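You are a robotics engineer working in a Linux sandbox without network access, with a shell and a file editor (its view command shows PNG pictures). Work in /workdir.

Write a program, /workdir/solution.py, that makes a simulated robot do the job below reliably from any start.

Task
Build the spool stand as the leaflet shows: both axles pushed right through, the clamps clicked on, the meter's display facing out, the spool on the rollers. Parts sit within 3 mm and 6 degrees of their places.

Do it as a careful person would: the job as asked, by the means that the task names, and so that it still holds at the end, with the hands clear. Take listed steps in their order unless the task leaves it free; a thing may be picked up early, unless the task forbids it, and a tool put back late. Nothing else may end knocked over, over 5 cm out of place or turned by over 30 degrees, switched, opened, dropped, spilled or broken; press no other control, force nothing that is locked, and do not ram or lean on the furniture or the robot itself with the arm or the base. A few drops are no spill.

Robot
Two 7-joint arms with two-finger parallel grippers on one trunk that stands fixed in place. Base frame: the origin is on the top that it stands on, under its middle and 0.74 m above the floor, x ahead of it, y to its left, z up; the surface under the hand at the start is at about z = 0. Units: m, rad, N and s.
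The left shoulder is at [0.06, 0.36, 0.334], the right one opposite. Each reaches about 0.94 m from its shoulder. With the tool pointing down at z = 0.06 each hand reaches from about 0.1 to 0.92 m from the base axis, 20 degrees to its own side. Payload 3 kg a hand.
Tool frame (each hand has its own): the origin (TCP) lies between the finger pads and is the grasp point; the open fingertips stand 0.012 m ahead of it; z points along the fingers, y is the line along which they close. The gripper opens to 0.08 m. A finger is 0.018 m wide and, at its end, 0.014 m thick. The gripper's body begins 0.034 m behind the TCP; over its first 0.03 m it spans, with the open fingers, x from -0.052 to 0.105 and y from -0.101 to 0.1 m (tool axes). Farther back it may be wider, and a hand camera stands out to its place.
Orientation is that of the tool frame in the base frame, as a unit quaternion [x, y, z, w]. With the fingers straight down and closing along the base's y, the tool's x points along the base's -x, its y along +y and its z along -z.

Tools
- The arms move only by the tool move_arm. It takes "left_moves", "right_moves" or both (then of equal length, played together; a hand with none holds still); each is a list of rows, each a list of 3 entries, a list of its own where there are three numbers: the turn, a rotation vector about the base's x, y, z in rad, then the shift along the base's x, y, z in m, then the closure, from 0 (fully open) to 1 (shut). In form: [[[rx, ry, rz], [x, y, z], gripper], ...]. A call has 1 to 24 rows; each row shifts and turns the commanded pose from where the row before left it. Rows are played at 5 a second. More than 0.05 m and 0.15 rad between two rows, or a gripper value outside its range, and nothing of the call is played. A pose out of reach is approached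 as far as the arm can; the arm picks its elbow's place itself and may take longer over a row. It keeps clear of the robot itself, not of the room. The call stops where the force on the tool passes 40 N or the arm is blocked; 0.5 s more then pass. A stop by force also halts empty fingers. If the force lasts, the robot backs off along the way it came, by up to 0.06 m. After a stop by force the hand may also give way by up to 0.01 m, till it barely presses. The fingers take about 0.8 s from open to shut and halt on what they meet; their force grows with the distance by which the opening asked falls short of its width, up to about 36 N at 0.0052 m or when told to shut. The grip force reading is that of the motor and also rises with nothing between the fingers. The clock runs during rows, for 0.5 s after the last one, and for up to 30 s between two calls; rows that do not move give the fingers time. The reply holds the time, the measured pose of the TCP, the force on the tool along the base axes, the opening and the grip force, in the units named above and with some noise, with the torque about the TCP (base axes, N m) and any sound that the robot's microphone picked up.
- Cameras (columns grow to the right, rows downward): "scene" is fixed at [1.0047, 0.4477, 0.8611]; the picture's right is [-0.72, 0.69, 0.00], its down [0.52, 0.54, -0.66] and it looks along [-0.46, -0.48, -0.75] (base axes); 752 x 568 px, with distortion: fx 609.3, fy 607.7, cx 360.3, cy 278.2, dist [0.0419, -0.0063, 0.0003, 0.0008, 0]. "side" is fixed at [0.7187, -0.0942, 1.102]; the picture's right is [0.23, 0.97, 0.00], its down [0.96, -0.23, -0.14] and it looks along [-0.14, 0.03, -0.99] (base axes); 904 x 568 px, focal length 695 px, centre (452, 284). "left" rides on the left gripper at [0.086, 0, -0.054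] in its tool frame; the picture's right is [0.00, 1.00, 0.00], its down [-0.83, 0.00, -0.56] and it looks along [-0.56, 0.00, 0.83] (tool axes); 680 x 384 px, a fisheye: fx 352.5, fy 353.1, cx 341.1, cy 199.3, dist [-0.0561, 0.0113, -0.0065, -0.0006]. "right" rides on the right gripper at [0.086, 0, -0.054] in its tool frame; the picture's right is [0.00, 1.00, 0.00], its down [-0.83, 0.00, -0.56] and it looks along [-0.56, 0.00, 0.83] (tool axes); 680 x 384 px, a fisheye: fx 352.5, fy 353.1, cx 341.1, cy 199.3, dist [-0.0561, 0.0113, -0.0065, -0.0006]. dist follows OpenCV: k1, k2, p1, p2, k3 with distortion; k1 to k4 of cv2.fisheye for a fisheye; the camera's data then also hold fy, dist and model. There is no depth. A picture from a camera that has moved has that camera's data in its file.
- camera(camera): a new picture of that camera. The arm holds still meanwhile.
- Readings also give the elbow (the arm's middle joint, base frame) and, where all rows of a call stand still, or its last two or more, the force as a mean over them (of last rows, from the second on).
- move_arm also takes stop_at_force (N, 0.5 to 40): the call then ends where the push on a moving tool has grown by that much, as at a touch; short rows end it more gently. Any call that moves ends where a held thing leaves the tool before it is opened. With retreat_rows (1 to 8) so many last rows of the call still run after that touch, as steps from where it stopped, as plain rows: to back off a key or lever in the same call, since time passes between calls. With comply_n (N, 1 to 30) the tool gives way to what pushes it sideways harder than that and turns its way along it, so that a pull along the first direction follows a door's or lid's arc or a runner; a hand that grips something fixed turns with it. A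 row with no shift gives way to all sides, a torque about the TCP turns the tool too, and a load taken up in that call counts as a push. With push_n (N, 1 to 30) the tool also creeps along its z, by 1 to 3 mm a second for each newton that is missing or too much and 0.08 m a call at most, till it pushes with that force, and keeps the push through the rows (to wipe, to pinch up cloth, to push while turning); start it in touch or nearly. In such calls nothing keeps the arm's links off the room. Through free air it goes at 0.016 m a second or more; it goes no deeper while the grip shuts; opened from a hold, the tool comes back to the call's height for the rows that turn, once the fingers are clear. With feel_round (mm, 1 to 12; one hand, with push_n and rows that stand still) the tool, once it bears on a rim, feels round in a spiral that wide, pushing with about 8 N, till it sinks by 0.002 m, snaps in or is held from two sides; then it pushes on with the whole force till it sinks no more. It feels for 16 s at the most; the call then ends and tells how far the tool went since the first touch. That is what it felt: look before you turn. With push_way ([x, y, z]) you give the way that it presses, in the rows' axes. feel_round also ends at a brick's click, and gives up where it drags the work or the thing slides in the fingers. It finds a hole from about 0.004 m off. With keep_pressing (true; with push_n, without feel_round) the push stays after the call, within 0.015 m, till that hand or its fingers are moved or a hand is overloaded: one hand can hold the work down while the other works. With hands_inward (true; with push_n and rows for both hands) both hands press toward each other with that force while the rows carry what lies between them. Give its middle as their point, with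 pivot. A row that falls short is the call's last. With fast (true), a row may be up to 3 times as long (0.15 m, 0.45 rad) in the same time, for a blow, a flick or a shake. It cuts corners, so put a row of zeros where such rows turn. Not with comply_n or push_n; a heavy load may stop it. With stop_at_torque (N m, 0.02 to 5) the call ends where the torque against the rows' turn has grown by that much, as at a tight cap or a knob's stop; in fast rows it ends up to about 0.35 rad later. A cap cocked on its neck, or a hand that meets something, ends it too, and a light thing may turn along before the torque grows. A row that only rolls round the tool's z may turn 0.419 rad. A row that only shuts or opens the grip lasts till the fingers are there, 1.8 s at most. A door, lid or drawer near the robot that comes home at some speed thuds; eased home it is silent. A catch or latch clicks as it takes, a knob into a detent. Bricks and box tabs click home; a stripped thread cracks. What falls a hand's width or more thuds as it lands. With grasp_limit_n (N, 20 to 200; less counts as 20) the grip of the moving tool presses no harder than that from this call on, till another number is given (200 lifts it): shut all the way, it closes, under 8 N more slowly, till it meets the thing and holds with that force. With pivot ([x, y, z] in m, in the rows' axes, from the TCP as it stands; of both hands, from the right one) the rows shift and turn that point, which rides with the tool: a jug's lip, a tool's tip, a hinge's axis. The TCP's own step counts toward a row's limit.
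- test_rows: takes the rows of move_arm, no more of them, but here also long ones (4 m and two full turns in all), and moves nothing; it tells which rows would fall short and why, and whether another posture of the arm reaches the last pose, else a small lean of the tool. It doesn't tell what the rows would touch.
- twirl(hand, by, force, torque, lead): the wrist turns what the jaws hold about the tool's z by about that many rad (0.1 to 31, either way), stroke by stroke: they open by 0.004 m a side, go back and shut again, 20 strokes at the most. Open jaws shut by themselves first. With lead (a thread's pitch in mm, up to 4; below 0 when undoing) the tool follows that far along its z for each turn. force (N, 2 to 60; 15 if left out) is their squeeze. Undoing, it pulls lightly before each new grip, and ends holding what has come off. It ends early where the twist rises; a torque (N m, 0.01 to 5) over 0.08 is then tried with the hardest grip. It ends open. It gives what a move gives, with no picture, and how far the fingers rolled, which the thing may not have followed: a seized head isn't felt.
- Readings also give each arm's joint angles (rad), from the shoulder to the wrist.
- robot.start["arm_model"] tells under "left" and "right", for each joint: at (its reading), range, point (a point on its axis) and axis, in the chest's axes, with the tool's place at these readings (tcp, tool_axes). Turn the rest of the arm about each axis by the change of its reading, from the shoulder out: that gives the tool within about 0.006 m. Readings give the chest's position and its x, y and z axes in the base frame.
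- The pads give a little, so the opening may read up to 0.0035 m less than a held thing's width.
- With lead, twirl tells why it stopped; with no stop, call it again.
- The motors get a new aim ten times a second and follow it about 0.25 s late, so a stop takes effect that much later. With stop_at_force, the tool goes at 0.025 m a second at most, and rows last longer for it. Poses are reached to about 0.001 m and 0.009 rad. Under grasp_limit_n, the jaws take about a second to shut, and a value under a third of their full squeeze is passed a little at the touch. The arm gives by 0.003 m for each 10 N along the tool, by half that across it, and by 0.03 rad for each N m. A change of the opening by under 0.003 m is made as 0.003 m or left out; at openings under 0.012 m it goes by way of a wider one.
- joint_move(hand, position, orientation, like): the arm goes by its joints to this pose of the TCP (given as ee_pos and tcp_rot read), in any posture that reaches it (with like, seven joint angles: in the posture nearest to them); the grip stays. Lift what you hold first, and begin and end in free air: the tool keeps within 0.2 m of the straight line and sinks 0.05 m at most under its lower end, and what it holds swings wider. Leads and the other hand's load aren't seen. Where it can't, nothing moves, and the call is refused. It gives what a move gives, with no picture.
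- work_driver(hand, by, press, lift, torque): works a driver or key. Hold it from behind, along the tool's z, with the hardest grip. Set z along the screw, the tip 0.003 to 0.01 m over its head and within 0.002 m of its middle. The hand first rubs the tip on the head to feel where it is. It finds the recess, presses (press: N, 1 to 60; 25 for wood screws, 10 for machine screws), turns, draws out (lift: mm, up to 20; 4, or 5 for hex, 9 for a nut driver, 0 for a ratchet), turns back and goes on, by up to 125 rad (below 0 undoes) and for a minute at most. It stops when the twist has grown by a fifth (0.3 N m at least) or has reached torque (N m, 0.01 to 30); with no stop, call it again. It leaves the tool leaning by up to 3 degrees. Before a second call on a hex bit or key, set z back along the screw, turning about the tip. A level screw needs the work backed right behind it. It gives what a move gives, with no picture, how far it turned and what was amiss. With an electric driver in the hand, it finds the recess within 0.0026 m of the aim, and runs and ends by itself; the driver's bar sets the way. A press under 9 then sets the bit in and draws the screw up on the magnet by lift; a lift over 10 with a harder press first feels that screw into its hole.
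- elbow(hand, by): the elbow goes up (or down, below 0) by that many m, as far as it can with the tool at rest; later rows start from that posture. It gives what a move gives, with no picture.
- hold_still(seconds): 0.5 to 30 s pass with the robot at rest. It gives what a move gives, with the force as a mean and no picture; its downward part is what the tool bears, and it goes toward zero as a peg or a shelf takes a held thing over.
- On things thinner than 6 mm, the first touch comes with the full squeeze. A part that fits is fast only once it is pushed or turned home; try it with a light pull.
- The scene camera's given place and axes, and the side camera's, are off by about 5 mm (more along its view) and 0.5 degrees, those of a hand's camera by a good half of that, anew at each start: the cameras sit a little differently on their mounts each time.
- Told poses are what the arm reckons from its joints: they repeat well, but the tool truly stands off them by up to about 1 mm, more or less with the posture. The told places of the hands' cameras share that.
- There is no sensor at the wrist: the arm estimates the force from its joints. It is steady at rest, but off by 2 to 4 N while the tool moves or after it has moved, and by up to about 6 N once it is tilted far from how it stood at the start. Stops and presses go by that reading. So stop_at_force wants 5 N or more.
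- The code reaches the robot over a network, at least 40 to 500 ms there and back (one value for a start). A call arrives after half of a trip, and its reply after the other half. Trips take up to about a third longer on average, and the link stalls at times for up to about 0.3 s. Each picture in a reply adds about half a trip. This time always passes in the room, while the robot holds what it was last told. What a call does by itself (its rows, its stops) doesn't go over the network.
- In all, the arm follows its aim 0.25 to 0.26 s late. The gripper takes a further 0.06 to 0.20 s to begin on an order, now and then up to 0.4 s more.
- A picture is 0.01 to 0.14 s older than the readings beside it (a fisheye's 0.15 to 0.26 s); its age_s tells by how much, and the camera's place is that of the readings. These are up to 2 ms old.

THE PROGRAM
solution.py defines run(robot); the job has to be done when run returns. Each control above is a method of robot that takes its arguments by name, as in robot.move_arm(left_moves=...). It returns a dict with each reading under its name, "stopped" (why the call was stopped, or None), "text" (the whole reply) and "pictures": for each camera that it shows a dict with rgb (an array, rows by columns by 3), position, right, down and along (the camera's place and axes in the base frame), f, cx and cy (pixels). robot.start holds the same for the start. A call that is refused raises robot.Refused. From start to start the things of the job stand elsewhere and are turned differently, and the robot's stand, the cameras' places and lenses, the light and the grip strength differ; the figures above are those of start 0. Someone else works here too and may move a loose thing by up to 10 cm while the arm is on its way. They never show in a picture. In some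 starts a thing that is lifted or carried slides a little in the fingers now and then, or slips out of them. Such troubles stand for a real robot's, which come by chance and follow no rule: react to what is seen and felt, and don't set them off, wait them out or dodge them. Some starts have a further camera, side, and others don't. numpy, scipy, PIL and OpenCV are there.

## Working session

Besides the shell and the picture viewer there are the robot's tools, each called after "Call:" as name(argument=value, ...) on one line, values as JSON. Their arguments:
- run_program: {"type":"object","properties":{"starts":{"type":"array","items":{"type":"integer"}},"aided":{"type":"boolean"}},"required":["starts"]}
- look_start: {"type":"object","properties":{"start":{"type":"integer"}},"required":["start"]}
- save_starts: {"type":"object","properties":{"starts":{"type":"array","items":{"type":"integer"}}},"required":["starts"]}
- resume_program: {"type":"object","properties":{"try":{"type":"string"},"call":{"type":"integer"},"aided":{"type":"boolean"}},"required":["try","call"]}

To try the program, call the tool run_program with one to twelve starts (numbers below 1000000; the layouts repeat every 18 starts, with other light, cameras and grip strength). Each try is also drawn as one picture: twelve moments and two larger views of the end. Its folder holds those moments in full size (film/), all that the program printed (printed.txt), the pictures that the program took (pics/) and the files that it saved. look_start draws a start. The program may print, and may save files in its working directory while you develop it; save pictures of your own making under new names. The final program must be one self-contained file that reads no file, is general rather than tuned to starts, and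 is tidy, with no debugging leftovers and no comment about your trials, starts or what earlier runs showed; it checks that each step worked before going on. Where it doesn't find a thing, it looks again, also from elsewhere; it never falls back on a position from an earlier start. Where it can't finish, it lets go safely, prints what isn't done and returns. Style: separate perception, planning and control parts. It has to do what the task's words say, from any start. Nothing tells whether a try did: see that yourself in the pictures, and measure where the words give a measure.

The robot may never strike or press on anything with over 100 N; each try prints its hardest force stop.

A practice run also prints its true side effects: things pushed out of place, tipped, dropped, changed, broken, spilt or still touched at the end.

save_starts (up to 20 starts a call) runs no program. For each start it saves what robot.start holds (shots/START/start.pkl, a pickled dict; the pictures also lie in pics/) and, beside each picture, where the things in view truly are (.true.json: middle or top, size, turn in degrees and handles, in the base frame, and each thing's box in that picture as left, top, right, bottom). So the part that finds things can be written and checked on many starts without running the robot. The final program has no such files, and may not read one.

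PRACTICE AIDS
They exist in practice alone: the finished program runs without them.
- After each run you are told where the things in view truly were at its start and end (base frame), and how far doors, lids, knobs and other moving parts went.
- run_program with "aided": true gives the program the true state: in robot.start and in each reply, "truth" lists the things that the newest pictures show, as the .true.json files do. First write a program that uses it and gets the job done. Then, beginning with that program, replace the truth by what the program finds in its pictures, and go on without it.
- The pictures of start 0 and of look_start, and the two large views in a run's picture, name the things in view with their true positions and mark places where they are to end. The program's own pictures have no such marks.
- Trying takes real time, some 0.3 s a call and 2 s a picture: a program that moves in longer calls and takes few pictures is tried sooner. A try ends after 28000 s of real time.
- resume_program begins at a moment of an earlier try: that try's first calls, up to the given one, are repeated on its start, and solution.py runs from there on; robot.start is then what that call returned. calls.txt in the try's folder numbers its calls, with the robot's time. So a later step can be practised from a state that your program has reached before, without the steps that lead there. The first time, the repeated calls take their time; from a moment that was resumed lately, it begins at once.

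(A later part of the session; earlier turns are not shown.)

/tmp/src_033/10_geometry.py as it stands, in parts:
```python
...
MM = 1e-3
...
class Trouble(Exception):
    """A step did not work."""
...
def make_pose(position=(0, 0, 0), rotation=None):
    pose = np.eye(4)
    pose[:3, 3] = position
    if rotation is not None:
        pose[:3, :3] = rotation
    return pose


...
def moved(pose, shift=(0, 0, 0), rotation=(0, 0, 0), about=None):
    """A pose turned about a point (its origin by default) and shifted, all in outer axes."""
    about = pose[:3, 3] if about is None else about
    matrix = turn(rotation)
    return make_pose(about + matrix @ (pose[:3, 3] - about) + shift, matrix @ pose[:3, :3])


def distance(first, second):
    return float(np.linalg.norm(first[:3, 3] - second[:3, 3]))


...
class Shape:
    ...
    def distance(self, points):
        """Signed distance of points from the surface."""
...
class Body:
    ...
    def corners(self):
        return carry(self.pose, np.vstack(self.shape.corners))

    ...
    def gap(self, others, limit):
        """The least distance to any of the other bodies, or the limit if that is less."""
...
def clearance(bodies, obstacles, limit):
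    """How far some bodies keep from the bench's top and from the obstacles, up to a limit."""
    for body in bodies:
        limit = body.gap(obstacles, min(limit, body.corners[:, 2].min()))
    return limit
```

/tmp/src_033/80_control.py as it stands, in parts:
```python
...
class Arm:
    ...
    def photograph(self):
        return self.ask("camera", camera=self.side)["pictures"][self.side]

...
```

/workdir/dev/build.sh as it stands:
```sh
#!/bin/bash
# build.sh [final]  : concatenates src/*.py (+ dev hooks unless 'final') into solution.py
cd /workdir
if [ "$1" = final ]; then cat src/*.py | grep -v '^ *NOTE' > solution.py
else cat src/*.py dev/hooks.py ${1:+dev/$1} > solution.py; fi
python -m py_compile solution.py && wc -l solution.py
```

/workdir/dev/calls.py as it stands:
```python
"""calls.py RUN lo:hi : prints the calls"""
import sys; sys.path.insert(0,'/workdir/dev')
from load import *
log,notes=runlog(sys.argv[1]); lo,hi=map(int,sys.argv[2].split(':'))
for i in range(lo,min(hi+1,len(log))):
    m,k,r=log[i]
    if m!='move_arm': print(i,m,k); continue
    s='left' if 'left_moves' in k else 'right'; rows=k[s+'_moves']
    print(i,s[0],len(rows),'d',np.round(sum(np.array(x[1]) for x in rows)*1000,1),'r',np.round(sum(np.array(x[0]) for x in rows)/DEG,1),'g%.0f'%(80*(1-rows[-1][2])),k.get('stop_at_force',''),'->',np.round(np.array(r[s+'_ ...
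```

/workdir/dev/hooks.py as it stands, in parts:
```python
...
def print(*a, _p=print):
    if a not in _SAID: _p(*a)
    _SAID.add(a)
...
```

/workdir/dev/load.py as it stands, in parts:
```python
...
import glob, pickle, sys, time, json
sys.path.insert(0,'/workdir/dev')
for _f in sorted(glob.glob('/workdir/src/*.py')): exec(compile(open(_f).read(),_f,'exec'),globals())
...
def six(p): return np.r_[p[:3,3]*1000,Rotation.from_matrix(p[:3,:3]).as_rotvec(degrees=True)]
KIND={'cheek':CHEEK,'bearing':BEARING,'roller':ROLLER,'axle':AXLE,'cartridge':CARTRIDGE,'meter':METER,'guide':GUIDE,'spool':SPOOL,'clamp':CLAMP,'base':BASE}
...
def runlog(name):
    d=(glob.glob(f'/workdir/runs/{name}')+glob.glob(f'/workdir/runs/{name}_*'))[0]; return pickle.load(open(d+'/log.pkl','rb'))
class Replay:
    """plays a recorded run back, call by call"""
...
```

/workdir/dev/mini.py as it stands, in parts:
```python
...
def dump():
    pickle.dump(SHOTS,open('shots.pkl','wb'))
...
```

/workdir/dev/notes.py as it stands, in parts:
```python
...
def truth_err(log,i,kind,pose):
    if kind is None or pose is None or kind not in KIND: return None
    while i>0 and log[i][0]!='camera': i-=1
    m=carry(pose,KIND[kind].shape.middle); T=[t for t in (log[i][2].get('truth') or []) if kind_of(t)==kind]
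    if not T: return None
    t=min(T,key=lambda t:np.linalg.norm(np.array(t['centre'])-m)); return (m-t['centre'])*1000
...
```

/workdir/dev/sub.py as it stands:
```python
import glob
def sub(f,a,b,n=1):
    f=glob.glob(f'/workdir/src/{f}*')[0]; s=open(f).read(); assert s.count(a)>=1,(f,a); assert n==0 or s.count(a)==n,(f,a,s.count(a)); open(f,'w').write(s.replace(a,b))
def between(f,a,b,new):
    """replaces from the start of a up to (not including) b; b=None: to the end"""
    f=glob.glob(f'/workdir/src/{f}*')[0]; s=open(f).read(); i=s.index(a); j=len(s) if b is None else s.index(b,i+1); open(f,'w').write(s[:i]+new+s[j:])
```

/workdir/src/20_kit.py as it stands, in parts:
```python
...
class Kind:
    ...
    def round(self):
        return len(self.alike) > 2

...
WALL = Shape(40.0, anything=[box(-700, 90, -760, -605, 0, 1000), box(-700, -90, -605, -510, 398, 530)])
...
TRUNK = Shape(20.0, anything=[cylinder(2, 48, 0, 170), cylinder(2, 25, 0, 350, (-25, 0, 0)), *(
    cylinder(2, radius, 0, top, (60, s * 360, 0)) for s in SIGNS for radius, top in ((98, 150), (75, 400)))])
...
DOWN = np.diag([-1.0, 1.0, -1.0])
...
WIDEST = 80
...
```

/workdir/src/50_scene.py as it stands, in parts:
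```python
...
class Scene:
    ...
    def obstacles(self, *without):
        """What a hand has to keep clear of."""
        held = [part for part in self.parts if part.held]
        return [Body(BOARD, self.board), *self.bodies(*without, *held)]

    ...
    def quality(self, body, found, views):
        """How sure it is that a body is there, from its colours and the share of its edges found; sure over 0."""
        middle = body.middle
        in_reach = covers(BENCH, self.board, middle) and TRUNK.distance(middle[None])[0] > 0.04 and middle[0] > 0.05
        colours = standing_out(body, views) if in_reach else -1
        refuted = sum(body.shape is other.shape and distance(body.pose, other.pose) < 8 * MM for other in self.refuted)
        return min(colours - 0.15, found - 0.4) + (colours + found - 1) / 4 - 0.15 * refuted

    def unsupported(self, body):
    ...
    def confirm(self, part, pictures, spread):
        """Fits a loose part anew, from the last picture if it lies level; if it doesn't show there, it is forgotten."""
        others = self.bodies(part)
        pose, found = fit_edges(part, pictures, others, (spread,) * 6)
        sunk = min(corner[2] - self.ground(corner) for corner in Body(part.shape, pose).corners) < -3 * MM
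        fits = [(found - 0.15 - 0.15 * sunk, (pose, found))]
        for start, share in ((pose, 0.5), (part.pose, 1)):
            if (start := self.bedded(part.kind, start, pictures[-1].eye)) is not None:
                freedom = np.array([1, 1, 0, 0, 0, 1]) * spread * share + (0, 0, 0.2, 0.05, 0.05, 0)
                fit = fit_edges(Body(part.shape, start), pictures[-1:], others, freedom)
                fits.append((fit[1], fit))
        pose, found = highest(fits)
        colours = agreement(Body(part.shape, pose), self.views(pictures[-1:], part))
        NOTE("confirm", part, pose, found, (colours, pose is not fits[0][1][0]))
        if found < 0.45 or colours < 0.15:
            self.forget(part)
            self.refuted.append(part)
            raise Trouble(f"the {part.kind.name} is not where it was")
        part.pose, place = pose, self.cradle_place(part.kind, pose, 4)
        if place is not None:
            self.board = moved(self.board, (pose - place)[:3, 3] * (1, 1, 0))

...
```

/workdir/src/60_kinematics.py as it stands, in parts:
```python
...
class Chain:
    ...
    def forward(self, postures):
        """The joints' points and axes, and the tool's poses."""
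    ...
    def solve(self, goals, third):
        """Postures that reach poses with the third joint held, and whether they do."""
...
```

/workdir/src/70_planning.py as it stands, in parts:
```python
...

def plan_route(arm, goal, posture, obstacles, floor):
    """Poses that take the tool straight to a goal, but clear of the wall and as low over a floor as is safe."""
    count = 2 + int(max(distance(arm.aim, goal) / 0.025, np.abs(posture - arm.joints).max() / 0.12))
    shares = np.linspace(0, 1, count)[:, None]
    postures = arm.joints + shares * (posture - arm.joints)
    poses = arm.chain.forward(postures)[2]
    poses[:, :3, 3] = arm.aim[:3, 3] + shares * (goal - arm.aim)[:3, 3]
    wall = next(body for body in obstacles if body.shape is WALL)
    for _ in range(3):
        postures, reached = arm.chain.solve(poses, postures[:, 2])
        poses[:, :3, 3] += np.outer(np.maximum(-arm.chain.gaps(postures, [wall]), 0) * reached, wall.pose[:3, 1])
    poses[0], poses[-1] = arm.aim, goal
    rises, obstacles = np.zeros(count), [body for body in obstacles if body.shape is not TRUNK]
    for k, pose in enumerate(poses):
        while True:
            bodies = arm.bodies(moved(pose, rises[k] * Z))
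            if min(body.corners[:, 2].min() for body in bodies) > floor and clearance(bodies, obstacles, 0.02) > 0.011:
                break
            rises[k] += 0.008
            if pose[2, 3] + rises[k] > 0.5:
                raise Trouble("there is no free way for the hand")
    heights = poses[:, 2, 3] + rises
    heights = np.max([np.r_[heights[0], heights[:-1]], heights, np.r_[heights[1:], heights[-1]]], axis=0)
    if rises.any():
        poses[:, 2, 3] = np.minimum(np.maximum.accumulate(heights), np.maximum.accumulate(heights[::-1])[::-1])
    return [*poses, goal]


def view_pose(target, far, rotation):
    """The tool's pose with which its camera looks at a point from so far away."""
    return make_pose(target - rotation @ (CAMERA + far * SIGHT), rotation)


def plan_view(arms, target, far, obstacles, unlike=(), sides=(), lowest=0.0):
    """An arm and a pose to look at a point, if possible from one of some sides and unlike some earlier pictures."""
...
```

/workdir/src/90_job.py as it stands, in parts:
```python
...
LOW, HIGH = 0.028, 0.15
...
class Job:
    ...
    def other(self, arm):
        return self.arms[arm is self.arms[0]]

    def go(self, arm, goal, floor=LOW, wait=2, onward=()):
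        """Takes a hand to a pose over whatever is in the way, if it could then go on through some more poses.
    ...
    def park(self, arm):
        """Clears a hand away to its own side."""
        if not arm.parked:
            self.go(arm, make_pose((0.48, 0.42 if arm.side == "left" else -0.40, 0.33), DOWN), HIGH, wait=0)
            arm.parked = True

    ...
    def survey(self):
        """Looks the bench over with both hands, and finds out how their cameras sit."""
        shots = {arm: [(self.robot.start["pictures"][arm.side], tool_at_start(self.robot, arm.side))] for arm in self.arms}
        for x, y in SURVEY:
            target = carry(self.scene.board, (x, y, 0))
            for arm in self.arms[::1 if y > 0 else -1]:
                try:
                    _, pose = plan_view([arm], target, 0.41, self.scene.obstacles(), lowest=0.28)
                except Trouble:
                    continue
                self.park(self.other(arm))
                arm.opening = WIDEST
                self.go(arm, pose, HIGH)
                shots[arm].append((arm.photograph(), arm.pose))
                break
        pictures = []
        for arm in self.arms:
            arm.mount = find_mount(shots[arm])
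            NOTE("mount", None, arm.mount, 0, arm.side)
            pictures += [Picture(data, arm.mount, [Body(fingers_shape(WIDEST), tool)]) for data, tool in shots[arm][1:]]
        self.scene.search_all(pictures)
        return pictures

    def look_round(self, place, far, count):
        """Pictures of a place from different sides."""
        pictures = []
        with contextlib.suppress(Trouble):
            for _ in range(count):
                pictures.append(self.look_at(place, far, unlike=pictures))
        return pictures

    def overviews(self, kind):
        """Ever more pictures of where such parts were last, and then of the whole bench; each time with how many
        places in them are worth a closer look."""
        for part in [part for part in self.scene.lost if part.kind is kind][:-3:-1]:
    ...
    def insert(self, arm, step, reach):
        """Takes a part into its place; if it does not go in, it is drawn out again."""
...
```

View /tmp/s.png

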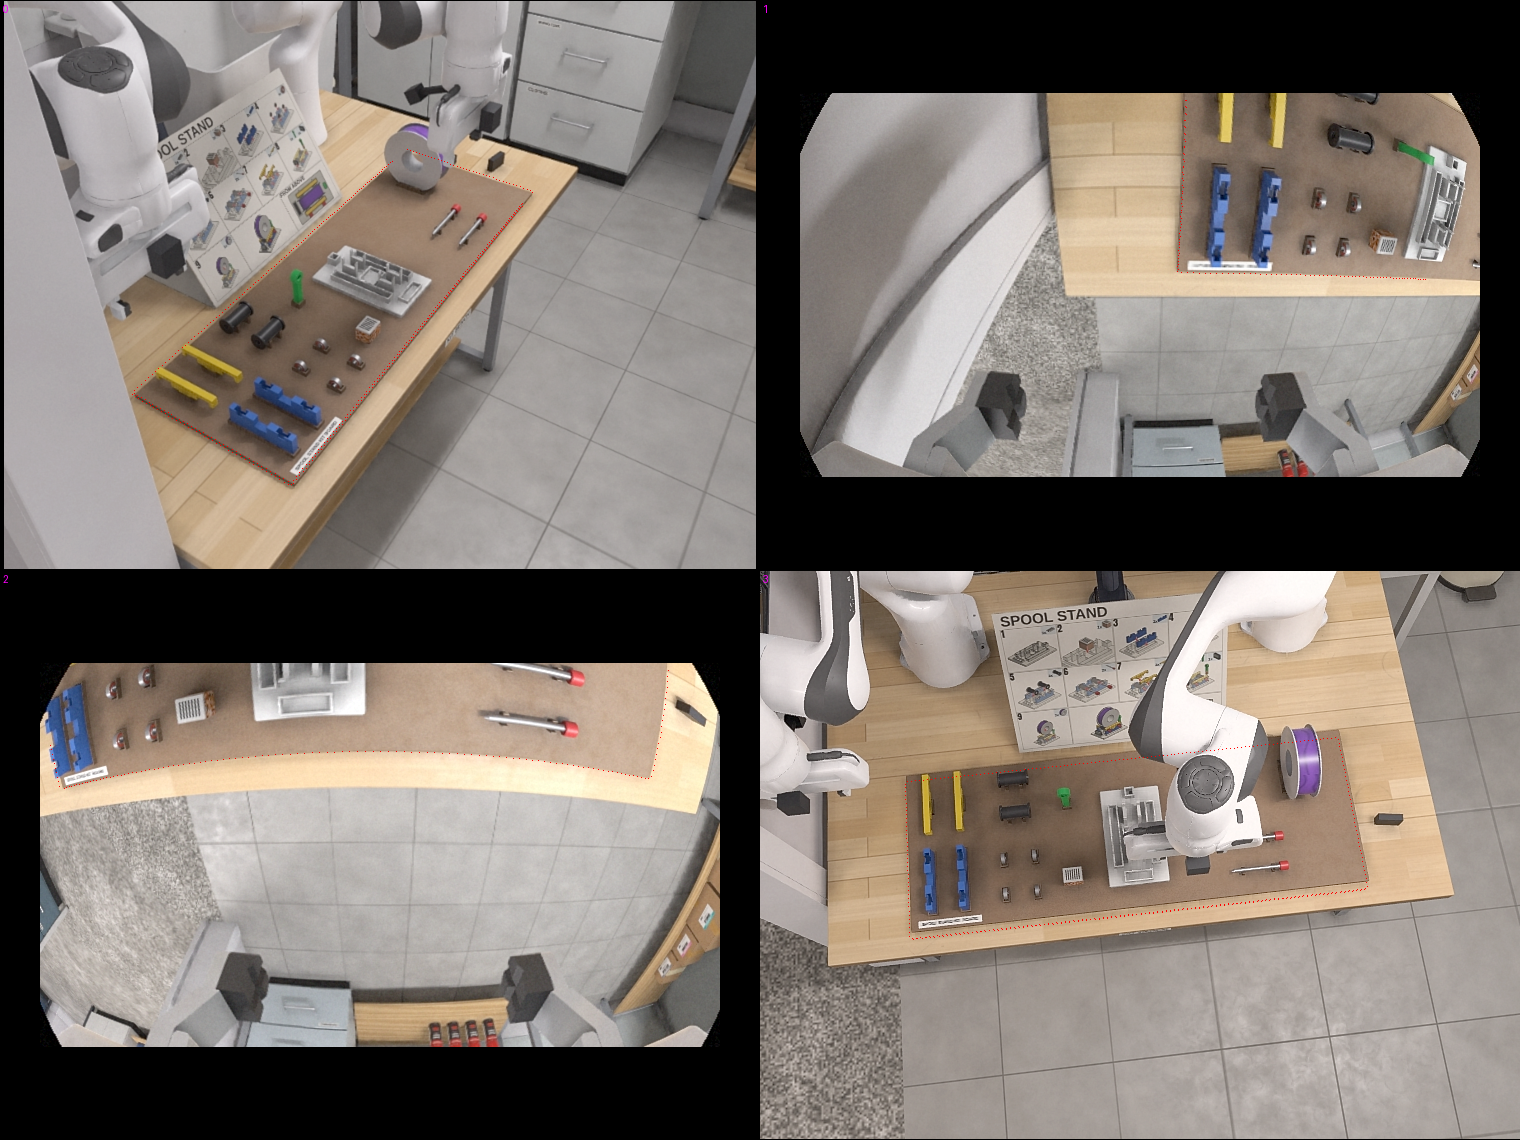

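```bash
cd /workdir; export OMP_NUM_THREADS=1; cat > /tmp/e.py <<'E'
import sys,re; sys.path.insert(0,'/workdir/dev')
from sub import *
between('70','def plan_route(','def view_pose(','''def keep_off_wall(arm, poses, postures, wall):
    """Shifts those of some poses away from the wall in which the arm or the hand would come too close to it."""
    for _ in range(3):
        postures, reached = arm.chain.solve(poses, postures[:, 2])
        hand = [min(body.gap([wall], 0.02) for body in arm.bodies(pose)) - 0.011 for pose in poses]
        gaps = np.minimum(arm.chain.gaps(postures, [wall]) * reached, hand)
        if gaps.min() > -MM:
            return
        poses[:, :3, 3] += np.outer(np.maximum(-gaps, 0), wall.pose[:3, 1])


def keep_over(arm, poses, obstacles, floor):
    """Lifts the poses of a route as far as is needed to pass over obstacles and to stay over a floor."""
    rises = np.zeros(len(poses))
    for k, pose in enumerate(poses):
        while True:
            bodies = arm.bodies(moved(pose, rises[k] * Z))
            if min(body.corners[:, 2].min() for body in bodies) > floor and clearance(bodies, obstacles, 0.02) > 0.011:
                break
            rises[k] += 0.008
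            if pose[2, 3] + rises[k] > 0.5:
                raise Trouble("there is no free way for the hand")
    heights = poses[:, 2, 3] + rises
    heights = np.max([np.r_[heights[0], heights[:-1]], heights, np.r_[heights[1:], heights[-1]]], axis=0)
    if rises.any():
        poses[:, 2, 3] = np.minimum(np.maximum.accumulate(heights), np.maximum.accumulate(heights[::-1])[::-1])


def plan_route(arm, goal, posture, obstacles, floor):
    """Poses that take the tool to a goal, as straight and as low over a floor as is safe."""
    count = 2 + int(max(distance(arm.aim, goal) / 0.025, np.abs(posture - arm.joints).max() / 0.12))
    shares = np.linspace(0, 1, count)[:, None]
    postures = arm.joints + shares * (posture - arm.joints)
    poses = arm.chain.forward(postures)[2]
    poses[:, :3, 3] = arm.aim[:3, 3] + shares * (goal - arm.aim)[:3, 3]
    poses[0], poses[-1] = arm.aim, goal
    wall = next(body for body in obstacles if body.shape is WALL)
    keep_off_wall(arm, poses, postures, wall)
    keep_over(arm, poses, [body for body in obstacles if body.shape not in (WALL, TRUNK)], floor)
    keep_off_wall(arm, poses, postures, wall)
    return [*poses, goal]


''')
sub('90','''                try:
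                    _, pose = plan_view([arm], target, 0.41, self.scene.obstacles(), lowest=0.28)
                except Trouble:
                    continue
                self.park(self.other(arm))
                arm.opening = WIDEST
                self.go(arm, pose, HIGH)
                shots[arm].append((arm.photograph(), arm.pose))
                break
''','''                with contextlib.suppress(Trouble):
                    _, pose = plan_view([arm], target, 0.41, self.scene.obstacles(), lowest=0.28)
                    self.park(self.other(arm))
                    arm.opening = WIDEST
                    self.go(arm, pose, HIGH)
                    shots[arm].append((arm.photograph(), arm.pose))
                    break
''')
E
python /tmp/e.py; cat > /tmp/t89.py <<'E'
import sys; sys.path.insert(0,'/workdir/dev')
from load import *
import os
for d in sorted(glob.glob('runs/03[034]*')):
    R=Replay(os.path.basename(d)); job=Job(R); out=[]
    for arm in job.arms:
        goal=make_pose((0.48, 0.42 if arm.side == "left" else -0.40, 0.33), DOWN); ob=job.scene.obstacles()
        p,s=arm.chain.postures(goal[None],ob); t=time.time(); r=plan_route(arm,goal,p[0],ob,HIGH)
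        out.append('%s strain %.1f first %.0f last %.0f (%.2fs) %s'%(arm.side,s[0],distance(r[0],arm.aim)*1000,distance(r[-2],goal)*1000,time.time()-t,six(arm.aim)[:3].round()))
    print(d[-2:],*out)
E
python /tmp/t89.py | tail -24
```

```text
60 left strain 0.0 first 0 last 0 (0.02s) [652.   5. 289.] right strain 0.2 first 11 last 0 (0.03s) [ 490. -459.  273.]
61 left strain 0.0 first 0 last 0 (0.02s) [558.  50. 255.] right strain 0.2 first 0 last 0 (0.01s) [ 502. -447.  294.]
62 left strain 0.0 first 0 last 0 (0.02s) [698.  38. 258.] right strain 0.3 first 34 last 0 (0.03s) [ 472. -477.  309.]
63 left strain 0.0 first 0 last 0 (0.02s) [671. 116. 295.] right strain 0.2 first 0 last 0 (0.01s) [ 404. -402.  320.]
64 left strain 0.0 first 0 last 0 (0.02s) [606.  99. 282.] right strain 0.3 first 0 last 0 (0.01s) [ 425. -306.  258.]
65 left strain 0.0 first 0 last 0 (0.02s) [608. -19. 322.] right strain 0.1 first 0 last 0 (0.01s) [ 446. -447.  319.]
66 left strain 0.0 first 0 last 0 (0.02s) [522.  25. 348.] right strain 0.2 first 0 last 0 (0.01s) [ 495. -424.  321.]
67 left strain 0.0 first 0 last 0 (0.02s) [522.  72. 322.] right strain 0.3 first 0 last 0 (0.01s) [ 549. -421.  340.]
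68 left strain 0.0 first 0 last 0 (0.02s) [520.  38. 305.] right strain 0.3 first 0 last 0 (0.01s) [ 477. -350.  250.]
69 left strain 0.0 first 0 last 0 (0.02s) [583.  52. 293.] right strain 0.1 first 0 last 0 (0.01s) [ 464. -486.  318.]
70 left strain 0.0 first 0 last 0 (0.02s) [546.  97. 341.] right strain 0.1 first 0 last 0 (0.01s) [ 487. -338.  347.]
71 left strain 0.0 first 0 last 0 (0.02s) [596.  60. 288.] right strain 0.3 first 0 last 0 (0.01s) [ 471. -444.  299.]
72 left strain 0.0 first 0 last 0 (0.02s) [567.  82. 343.] right strain 0.2 first 29 last 0 (0.03s) [ 496. -478.  330.]
73 left strain 0.0 first 0 last 0 (0.02s) [580.  11. 247.] right strain 0.5 first 0 last 0 (0.01s) [ 496. -372.  287.]
74 left strain 0.0 first 0 last 0 (0.02s) [677. 130. 274.] right strain 0.3 first 24 last 0 (0.02s) [ 446. -464.  320.]
75 left strain 0.0 first 0 last 0 (0.02s) [603.  72. 336.] right strain 0.3 first 0 last 0 (0.01s) [ 508. -382.  356.]
76 left strain 0.0 first 0 last 0 (0.02s) [680.  47. 329.] right strain 0.2 first 0 last 0 (0.01s) [ 491. -388.  306.]
77 left strain 0.0 first 0 last 0 (0.02s) [625.  52. 289.] right strain 0.1 first 0 last 0 (0.01s) [ 452. -392.  347.]
80 left strain 0.0 first 0 last 0 (0.02s) [662. 119. 260.] right strain 0.3 first 0 last 0 (0.01s) [ 448. -320.  253.]
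82 left strain 0.0 first 0 last 0 (0.02s) [645.  52. 273.] right strain 0.2 first 0 last 0 (0.01s) [ 417. -379.  348.]
83 left strain 0.0 first 0 last 0 (0.02s) [547. -36. 342.] right strain 0.1 first 0 last 0 (0.01s) [ 314. -460.  288.]
87 left strain 0.0 first 0 last 0 (0.02s) [619.  34. 355.] right strain 0.1 first 0 last 0 (0.01s) [ 464. -484.  314.]
88 left strain 0.0 first 0 last 0 (0.02s) [521. 121. 317.] right strain 0.1 first 0 last 0 (0.01s) [ 533. -372.  274.]
89 left strain 0.0 first 0 last 0 (0.02s) [625.  66. 309.] right strain 0.3 first 49 last 0 (0.02s) [ 484. -496.  356.]
```

```bash
cd /workdir; export OMP_NUM_THREADS=1; python dev/story.py 034_start88 14 15 2>&1 | cut -c1-130 | head -70; python dev/story.py 034_start73 7 8 | cut -c1-130 | grep -v "confirm\|misfit"; python dev/story.py 034_start87 7 8 | cut -c1-130 | head -12
```

```text
   518 confirm meter 0.51 0.58 T[298 359   7] y139 t90 e[10.9 -0.7  0. ]
   521 confirm meter 0.51 0.93 T[298 359   7] y139 t90 e[12.   0.7 -0.1]
   525 trouble the right hand missed the meter
   528 confirm meter 0.49 0.62 T[298 359   7] y139 t90 e[11.1 -0.7  0. ]
   532 confirm meter 0.36 0.53 T[298 359   7] y139 t90 e[10.2  0.6  0.1]
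   532 trouble the meter is not where it was
   555 found meter 0.67  T[298 359   7] y139 t90 e[-0.  -1.  -1.7]
   560 confirm meter 0.88 0.73 T[298 359   7] y139 t90 e[-0.8  2.  -0. ]
   565 confirm meter 0.72 0.87 T[298 359   7] y139 t90 e[ 0.4 -0.2 -0. ]
   570 grip l Y48 spot(0, 0, 3) pose[-10.   0.   9.   0. 120.   0.]
   575 held meter 0.00  T[ 531 -105  212] y-180 t140 e[-0.8 -1.  -1. ]
   587 held meter 3.00  T[ 588 -162  119] y0 t19 e[-1.7 -0.8  0.3]
   587 held meter 0.00  T[ 588 -162  119] y0 t19 e[-1.7 -0.7  0.2]
   587 trouble the meter has slid in the hand
   597 confirm meter 0.86 0.93 T[233 110  15] y45 t90 e[1.  0.3 0. ]
   600 confirm meter 0.81 0.92 T[233 110  15] y45 t90 e[0.3 0.4 0.1]
   604 grip l Y48 spot(0, 0, 3) pose[-10.   0.   8.   0. 120.   0.]
   607 held meter 3.00  T[ 589 -161  120] y0 t21 e[-0.6 -1.5 -0.1]
   607 held meter 0.00  T[ 589 -161  120] y0 t21 e[-0.6 -1.6 -0.1]
   607 trouble the meter has slid in the hand
   620 confirm meter 0.98 0.88 T[231  53  15] y30 t90 e[ 1.6  0.4 -0.1]
   626 confirm meter 0.87 0.97 T[231  53  15] y30 t90 e[-0.1  0.3  0.1]
   631 grip l Y48 spot(0, 0, 3) pose[-12.   0.   7.   0. 105.   0.]
   635 held meter 0.00  T[ 587 -162  120] y0 t26 e[-0.7 -0.6  1.1]
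   639 hand meter 0.75  T[ 587 -163  120] y0 t26 e[ 0.9 -0.2  3.4]
   647 grip r Y48 spot(0, 0, 17) pose[   4.    0.   27.   -0. -150.   -0.]
   651 held meter 1.00  T[490  52  52] y134 t1 e[0.  0.1 0.6]
   653 push 0.5 [-1.9  0.8  0.9]
   654 held meter 0.00  T[490  52  34] y135 t0 e[ 0.9 -0.2  1.3]
   654 misfit [1.  0.4 0.3]
   657 seated meter 0.98  T[490  52  34] y135 t0 e[ 0.9 -0.7  0.4]
   657 misfit [0.8 1.4 3.2]
   663 seated meter 0.76  T[490  52  34] y135 t0 e[-0.4  2.1  0.8]
   663 misfit [0.8 0.7 0.7]
   668 confirm spool 0.84 0.81 T[134 163  80] y-62 t90 e[ 2.2  0.2 -0.3]
   670 trouble the right arm would fall short
   673 confirm spool 0.81 0.84 T[134 163  80] y-62 t90 e[ 2.7  1.1 -0.2]
   675 trouble the right arm would fall short
   678 confirm spool 0.86 0.84 T[134 163  80] y-62 t90 e[ 2.2  0.2 -0.3]
   680 trouble the right arm would fall short
   683 confirm spool 0.85 0.82 T[134 163  80] y-62 t90 e[ 2.3  0.1 -0.3]
   686 confirm spool 0.87 0.75 T[134 163  80] y-62 t90 e[ 1.1  0.1 -0.5]
   692 grip r Y44 spot(0, 0, 0) pose[   0.    0.   49.   -0. -180.   -0.]
   695 held spool 0.00  T[430  -5 146] y24 t90 e[ 0.8 -0.1 -0.1]
   702 push -0.1 [-2.7  0.2 -2.9]
   703 held spool 0.00  T[432  -7 124] y134 t90 e[ 0.4  0.3 -0.5]
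   703 misfit [0.6 0.7 0.4]
   706 seated spool 0.84  T[432  -7 122] y-151 t90 e[ 0.2  0.4 -0.4]
   706 misfit [-1.3  0.8  0.4]
   215 grip r X24 spot(0, 0, 0) pose[   0.   -2.    4. -119. -119.  -16.]
   219 held roller 2.00  T[461 -12  89] y13 t92 e[-0.3  0.3 -2.3]
   219 held roller 0.00  T[461 -12  89] y13 t92 e[-0.3  0.3 -2.3]
   226 push 13.8 [-0.2  0.7 -1.1]
   229 push 12.7 [ 0.7  2.3 -0.4]
   232 push 11.6 [ 0.3  1.5 -0.3]
   236 push 11.9 [ 1.9 -0.7  1.7]
   239 push 11.6 [-0.1  1.4  0.6]
   241 trouble the roller did not go in
   244 held roller 3.00  T[459 -11  97] y-48 t83 e[-0.1 -0.2 -1.6]
   244 held roller 0.00  T[459 -11  97] y-48 t83 e[ 0.  -0.1 -1.8]
   247 held roller 0.00  T[460 -11  94] y174 t91 e[-1.1  0.6 -1.2]
   249 push -0.3 [-0.2  2.2 -0.8]
   250 held roller 0.00  T[460 -11  54] y175 t91 e[-0.6  1.  -1.5]
   253 seated roller 0.85  T[460 -11  51] y-179 t90 e[-0.9  0.3 -1.7]
   263 grip r X24 spot(0, 0, 0) pose[   1.    1.    4.  119. -119.  -16.]
   266 held roller 0.00  T[540 -11  93] y2 t90 e[-0.5  0.1 -0.2]
   269 push 0.2 [ 0.3  0.  -0.2]
   270 held roller 0.00  T[541 -11  54] y1 t90 e[-0.8  0.  -0.2]
   273 seated roller 0.81  T[541 -11  51] y0 t90 e[-2.   1.7 -2.5]
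   235 confirm roller 0.82 0.94 T[ 429 -285   26] y0 t90 e[-1.4  1.3 -0.1]
   240 confirm roller 0.88 0.83 T[ 429 -285   26] y0 t90 e[-0.9  0.4 -0.5]
   247 trouble the right hand missed the roller
   253 confirm roller 0.86 0.95 T[ 429 -285   26] y0 t90 e[-1.1  1.3 -0.1]
   257 confirm roller 0.87 0.95 T[ 429 -285   26] y0 t90 e[-0.5  1.7 -0.5]
   262 grip r X24 spot(0, 0, 0) pose[   1.    0.    4.  119. -119.  -16.]
   266 held roller 0.00  T[460 -61  94] y0 t90 e[-0.4  1.9  0.2]
   268 push -1.2 [1.2 0.  0.9]
   269 held roller 0.00  T[459 -60  52] y0 t90 e[ 0.1  1.  -0.2]
   269 misfit [0.7 0.5 0.6]
   272 seated roller 0.88  T[459 -60  51] y0 t90 e[ 0.4  1.3 -0.3]
   272 misfit [-0.6  0.7  0.6]
```

```bash
cd /workdir; export OMP_NUM_THREADS=1; python dev/calls.py 034_start87 236:262 | grep -v "test_rows\|camera" | cut -c1-170; cat > /tmp/conf.py <<'E'
import sys; sys.path.insert(0,'/workdir/dev')
from load import *
from notes import truth_err
import os
rows=[]
for d in sorted(glob.glob('runs/02[6-9]_*')+glob.glob('runs/03*')):
    name=os.path.basename(d)
    try: log,notes=runlog(name)
    except Exception: continue
    for n in notes:
        if n[1]=='confirm':
            e=truth_err(log,n[0],n[2],n[3])
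            if e is not None: rows.append((n[2],np.linalg.norm(e),n[4],n[5][0],name,n[0]))
pickle.dump(rows,open('/tmp/conf.pkl','wb'))
for k in KIND:
    g=[r[2] for r in rows if r[0]==k and r[1]<4.5]; b=[r for r in rows if r[0]==k and r[1]>6 and r[2]>=0.45 and r[3]>=0.15]
    if g: print(k,len(g),'good',np.percentile(g,[0,1,5,50]).round(2),'bad accepted',len(b),sorted(round(float(r[2]),2) for r in b))
E
python /tmp/conf.py | cut -c1-330
```

```text
237 r 24 d [-39.3  -6.8 -59.5] r [ -14.7   14.  -137.5] g42  -> [ 462.7 -290.4  126.4] F [-1.3, 1.1, 3.5] w41.8  
238 r 24 d [-26.9  -4.6 -40.8] r [ -7.2  21.5 -96.6] g42  -> [ 436.9 -295.2   85. ] F [-2.7, 0.9, 2.0] w41.8  
239 r 9 d [ -7.9  -1.4 -11.9] r [ -1.6   6.3 -28.5] g42  -> [ 429.1 -296.5   73.3] F [-0.8, 0.6, 2.3] w41.8  
241 r 3 d [  0.4   2.9 -14.9] r [0. 0. 0.] g42  -> [ 429.6 -293.4   58. ] F [-1.4, 0.1, 2.1] w41.8  
242 r 2 d [-1.2  0.   0. ] r [0. 0. 0.] g42  -> [ 428.6 -294.1   58.2] F [-1.3, 0.0, 2.2] w41.8  
243 r 2 d [-0.4  0.5  0.1] r [0. 0. 0.] g42  -> [ 428.1 -293.4   57.9] F [-1.3, -0.4, 2.0] w41.8  
244 r 9 d [  0.    7.7 -28.5] r [0. 0. 0.] g42 8 -> [ 427.8 -285.7   29.8] F [-0.7, -0.8, 0.7] w41.8  
245 r 2 d [0 0 0] r [0. 0. 0.] g0  -> [ 429.3 -285.    30. ] F [3.5, -1.3, 0.3] w31.3  
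246 r 2 d [0 0 0] r [0. 0. 0.] g42  -> [ 429.4 -285.    30. ] F [-1.9, -0.8, 0.3] w42.2  
247 r 6 d [ -0.  -11.6  43.5] r [0. 0. 0.] g42  -> [ 428.1 -296.3   73.6] F [-1.8, -0.2, 0.6] w42.2  
249 r 24 d [ 23.8   3.7 106.2] r [  6.1 -19.4  85. ] g42  -> [ 450.9 -292.2  179.2] F [-1.4, 0.5, 1.6] w42.2  
250 r 24 d [28.3  4.4  0. ] r [  9.9 -19.6  99.4] g42  -> [ 478.8 -287.5  179.2] F [-3.2, -0.4, 0.5] w42.2  
251 r 12 d [22.7  3.5  6.6] r [ 8.2 -5.2 77.8] g42  -> [ 501.4 -283.7  185.5] F [-1.6, 0.6, 1.2] w42.2  
252 elbow {'hand': 'right', 'by': 0.3}
255 r 16 d [ -60.8   -0.1 -112.3] r [-23.4  -0.6 -87. ] g34  -> [ 441.9 -283.7   73.8] F [-0.7, 0.3, -0.3] w34.2  
256 elbow {'hand': 'right', 'by': 0.3}
258 r 3 d [ -3.2   0.5 -14.9] r [-0.  -0.   0.1] g34  -> [ 438.5 -283.1   58.3] F [-2.1, 0.3, 0.5] w34.2  
259 r 2 d [-0.9 -0.1  0.2] r [0. 0. 0.] g34  -> [ 437.6 -283.8   58.6] F [-1.7, 0.3, 0.3] w34.2  
260 r 9 d [ -7.9  -0.  -29.3] r [0. 0. 0.] g34 8 -> [ 429.8 -283.1   29. ] F [-1.1, -0.3, 1.5] w34.2  
261 r 2 d [0 0 0] r [0. 0. 0.] g0  -> [ 429.8 -283.1   29.1] F [-1.2, -0.3, 1.5] w22.9  
262 r 3 d [ 0.  0. 20.] r [0. 0. 0.] g0  -> [ 429.4 -283.1   49.6] F [-1.7, -0.5, 0.5] w22.9  
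cheek 227 good [0.55 0.61 0.65 0.81] bad accepted 0 []
bearing 508 good [0.61 0.65 0.69 0.93] bad accepted 4 [0.51, 0.57, 0.61, 0.65]
roller 225 good [0.6  0.64 0.68 0.83] bad accepted 0 []
axle 206 good [0.62 0.64 0.74 0.84] bad accepted 3 [0.72, 0.73, 0.75]
cartridge 126 good [0.62 0.69 0.71 0.85] bad accepted 0 []
meter 202 good [0.62 0.68 0.73 0.89] bad accepted 8 [0.48, 0.49, 0.49, 0.51, 0.51, 0.51, 0.54, 0.55]
guide 107 good [0.81 0.82 0.88 0.96] bad accepted 0 []
spool 128 good [0.75 0.79 0.8  0.88] bad accepted 0 []
clamp 222 good [0.71 0.82 0.84 0.98] bad accepted 0 []
```

```bash
cd /workdir; export OMP_NUM_THREADS=1; cat > /tmp/e.py <<'E'
import sys,re; sys.path.insert(0,'/workdir/dev')
from sub import *
sub('50','''        refuted = sum(body.shape is other.shape and distance(body.pose, other.pose) < 8 * MM for other in self.refuted)
        return min(colours - 0.15, found - 0.4) + (colours + found - 1) / 4 - 0.15 * refuted
''','''        return min(colours - 0.15, found - 0.4) + (colours + found - 1) / 4 - 0.15 * self.refutations(body)

    def refutations(self, body):
        """How often a closer look has not borne out such a body in that place."""
        return sum(body.shape is other.shape and distance(body.pose, other.pose) < 8 * MM for other in self.refuted)
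''')
sub('50','        if found < 0.45 or colours < 0.15:','        if found < (0.45 if self.refutations(part) else 0.57) or colours < 0.15:')
E
python /tmp/e.py; cat dev/chaos.py
```

```text
# ---- drop harness (development only): lets parts fall on their first carry
_P, _ONLY, _RANGE = 0.9, {'bearing'}, range(1, 7)
_rng = None; _doom = {}; _seen = set()
_take = Arm.take
def _t(arm, part, grasp):
    global _rng
    _take(arm, part, grasp)
    _rng = _rng or np.random.default_rng(int(arm.robot.start["pictures"]["scene"]["rgb"].astype(int).sum()) % 100000)
    _doom.pop(arm.side, None)
    if _STEP not in _seen and (_ONLY is None or part.kind.name in _ONLY) and _rng.random() < _P:
        _doom[arm.side] = [0.02 + _rng.random() ** 1.5 * 1.0 * distance(part.pose, _JOB.scene.seat(_STEP)), part]
    _seen.add(_STEP)
Arm.take = _t
_command = Arm.command
def _c(arm, name, **k):
    key = f"{arm.side}_moves"
    if name == "move_arm" and arm.load and arm.side in _doom and _doom[arm.side][1] is arm.load and "stop_at_force" not in k:
        rows = k[key]
        for i, row in enumerate(rows):
            _doom[arm.side][0] -= np.linalg.norm(row[1])
            if _doom[arm.side][0] < 0:
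                g = 1 - min(80, arm.width + 10) / 80
                rest = (rows[i:] + [[[0, 0, 0], [0, 0, 0], 1]] * 3)[:3]
                _command(arm, name, **{key: (rows[:i] + [[r[0], r[1], g] for r in rest])[-24:]})
                del _doom[arm.side]; NOTE("drop", arm.load, None, 0, 0)
                arm.reply = dict(arm.reply, stopped="the held thing left the tool")
                return
    _command(arm, name, **k)
Arm.command = _c
_carry_out = Job.carry_out
def _co(job, step):
    global _STEP, _JOB
    _STEP, _JOB = step, job
    if STEPS.index(step) not in _RANGE:
        job.scene.parts.append(Part(Shape(anything=[box(0, 1, 0, 1, 0, 1)]), job.scene.base.pose, FIGURE, step)); return
    _carry_out(job, step)
Job.carry_out = _co
print = lambda *a, _p=print: _p(*a) if not str(a[0]).endswith("slipped out of the hand") else None
```

```bash
cd /workdir; sed -i "s/^_P, _ONLY, _RANGE = .*/_P, _ONLY, _RANGE = 0.45, {'cartridge','cheek','roller','axle','clamp','guide','meter','spool'}, range(16)/" dev/chaos.py; dev/build.sh chaos.py
```

```text
2292 solution.py
```

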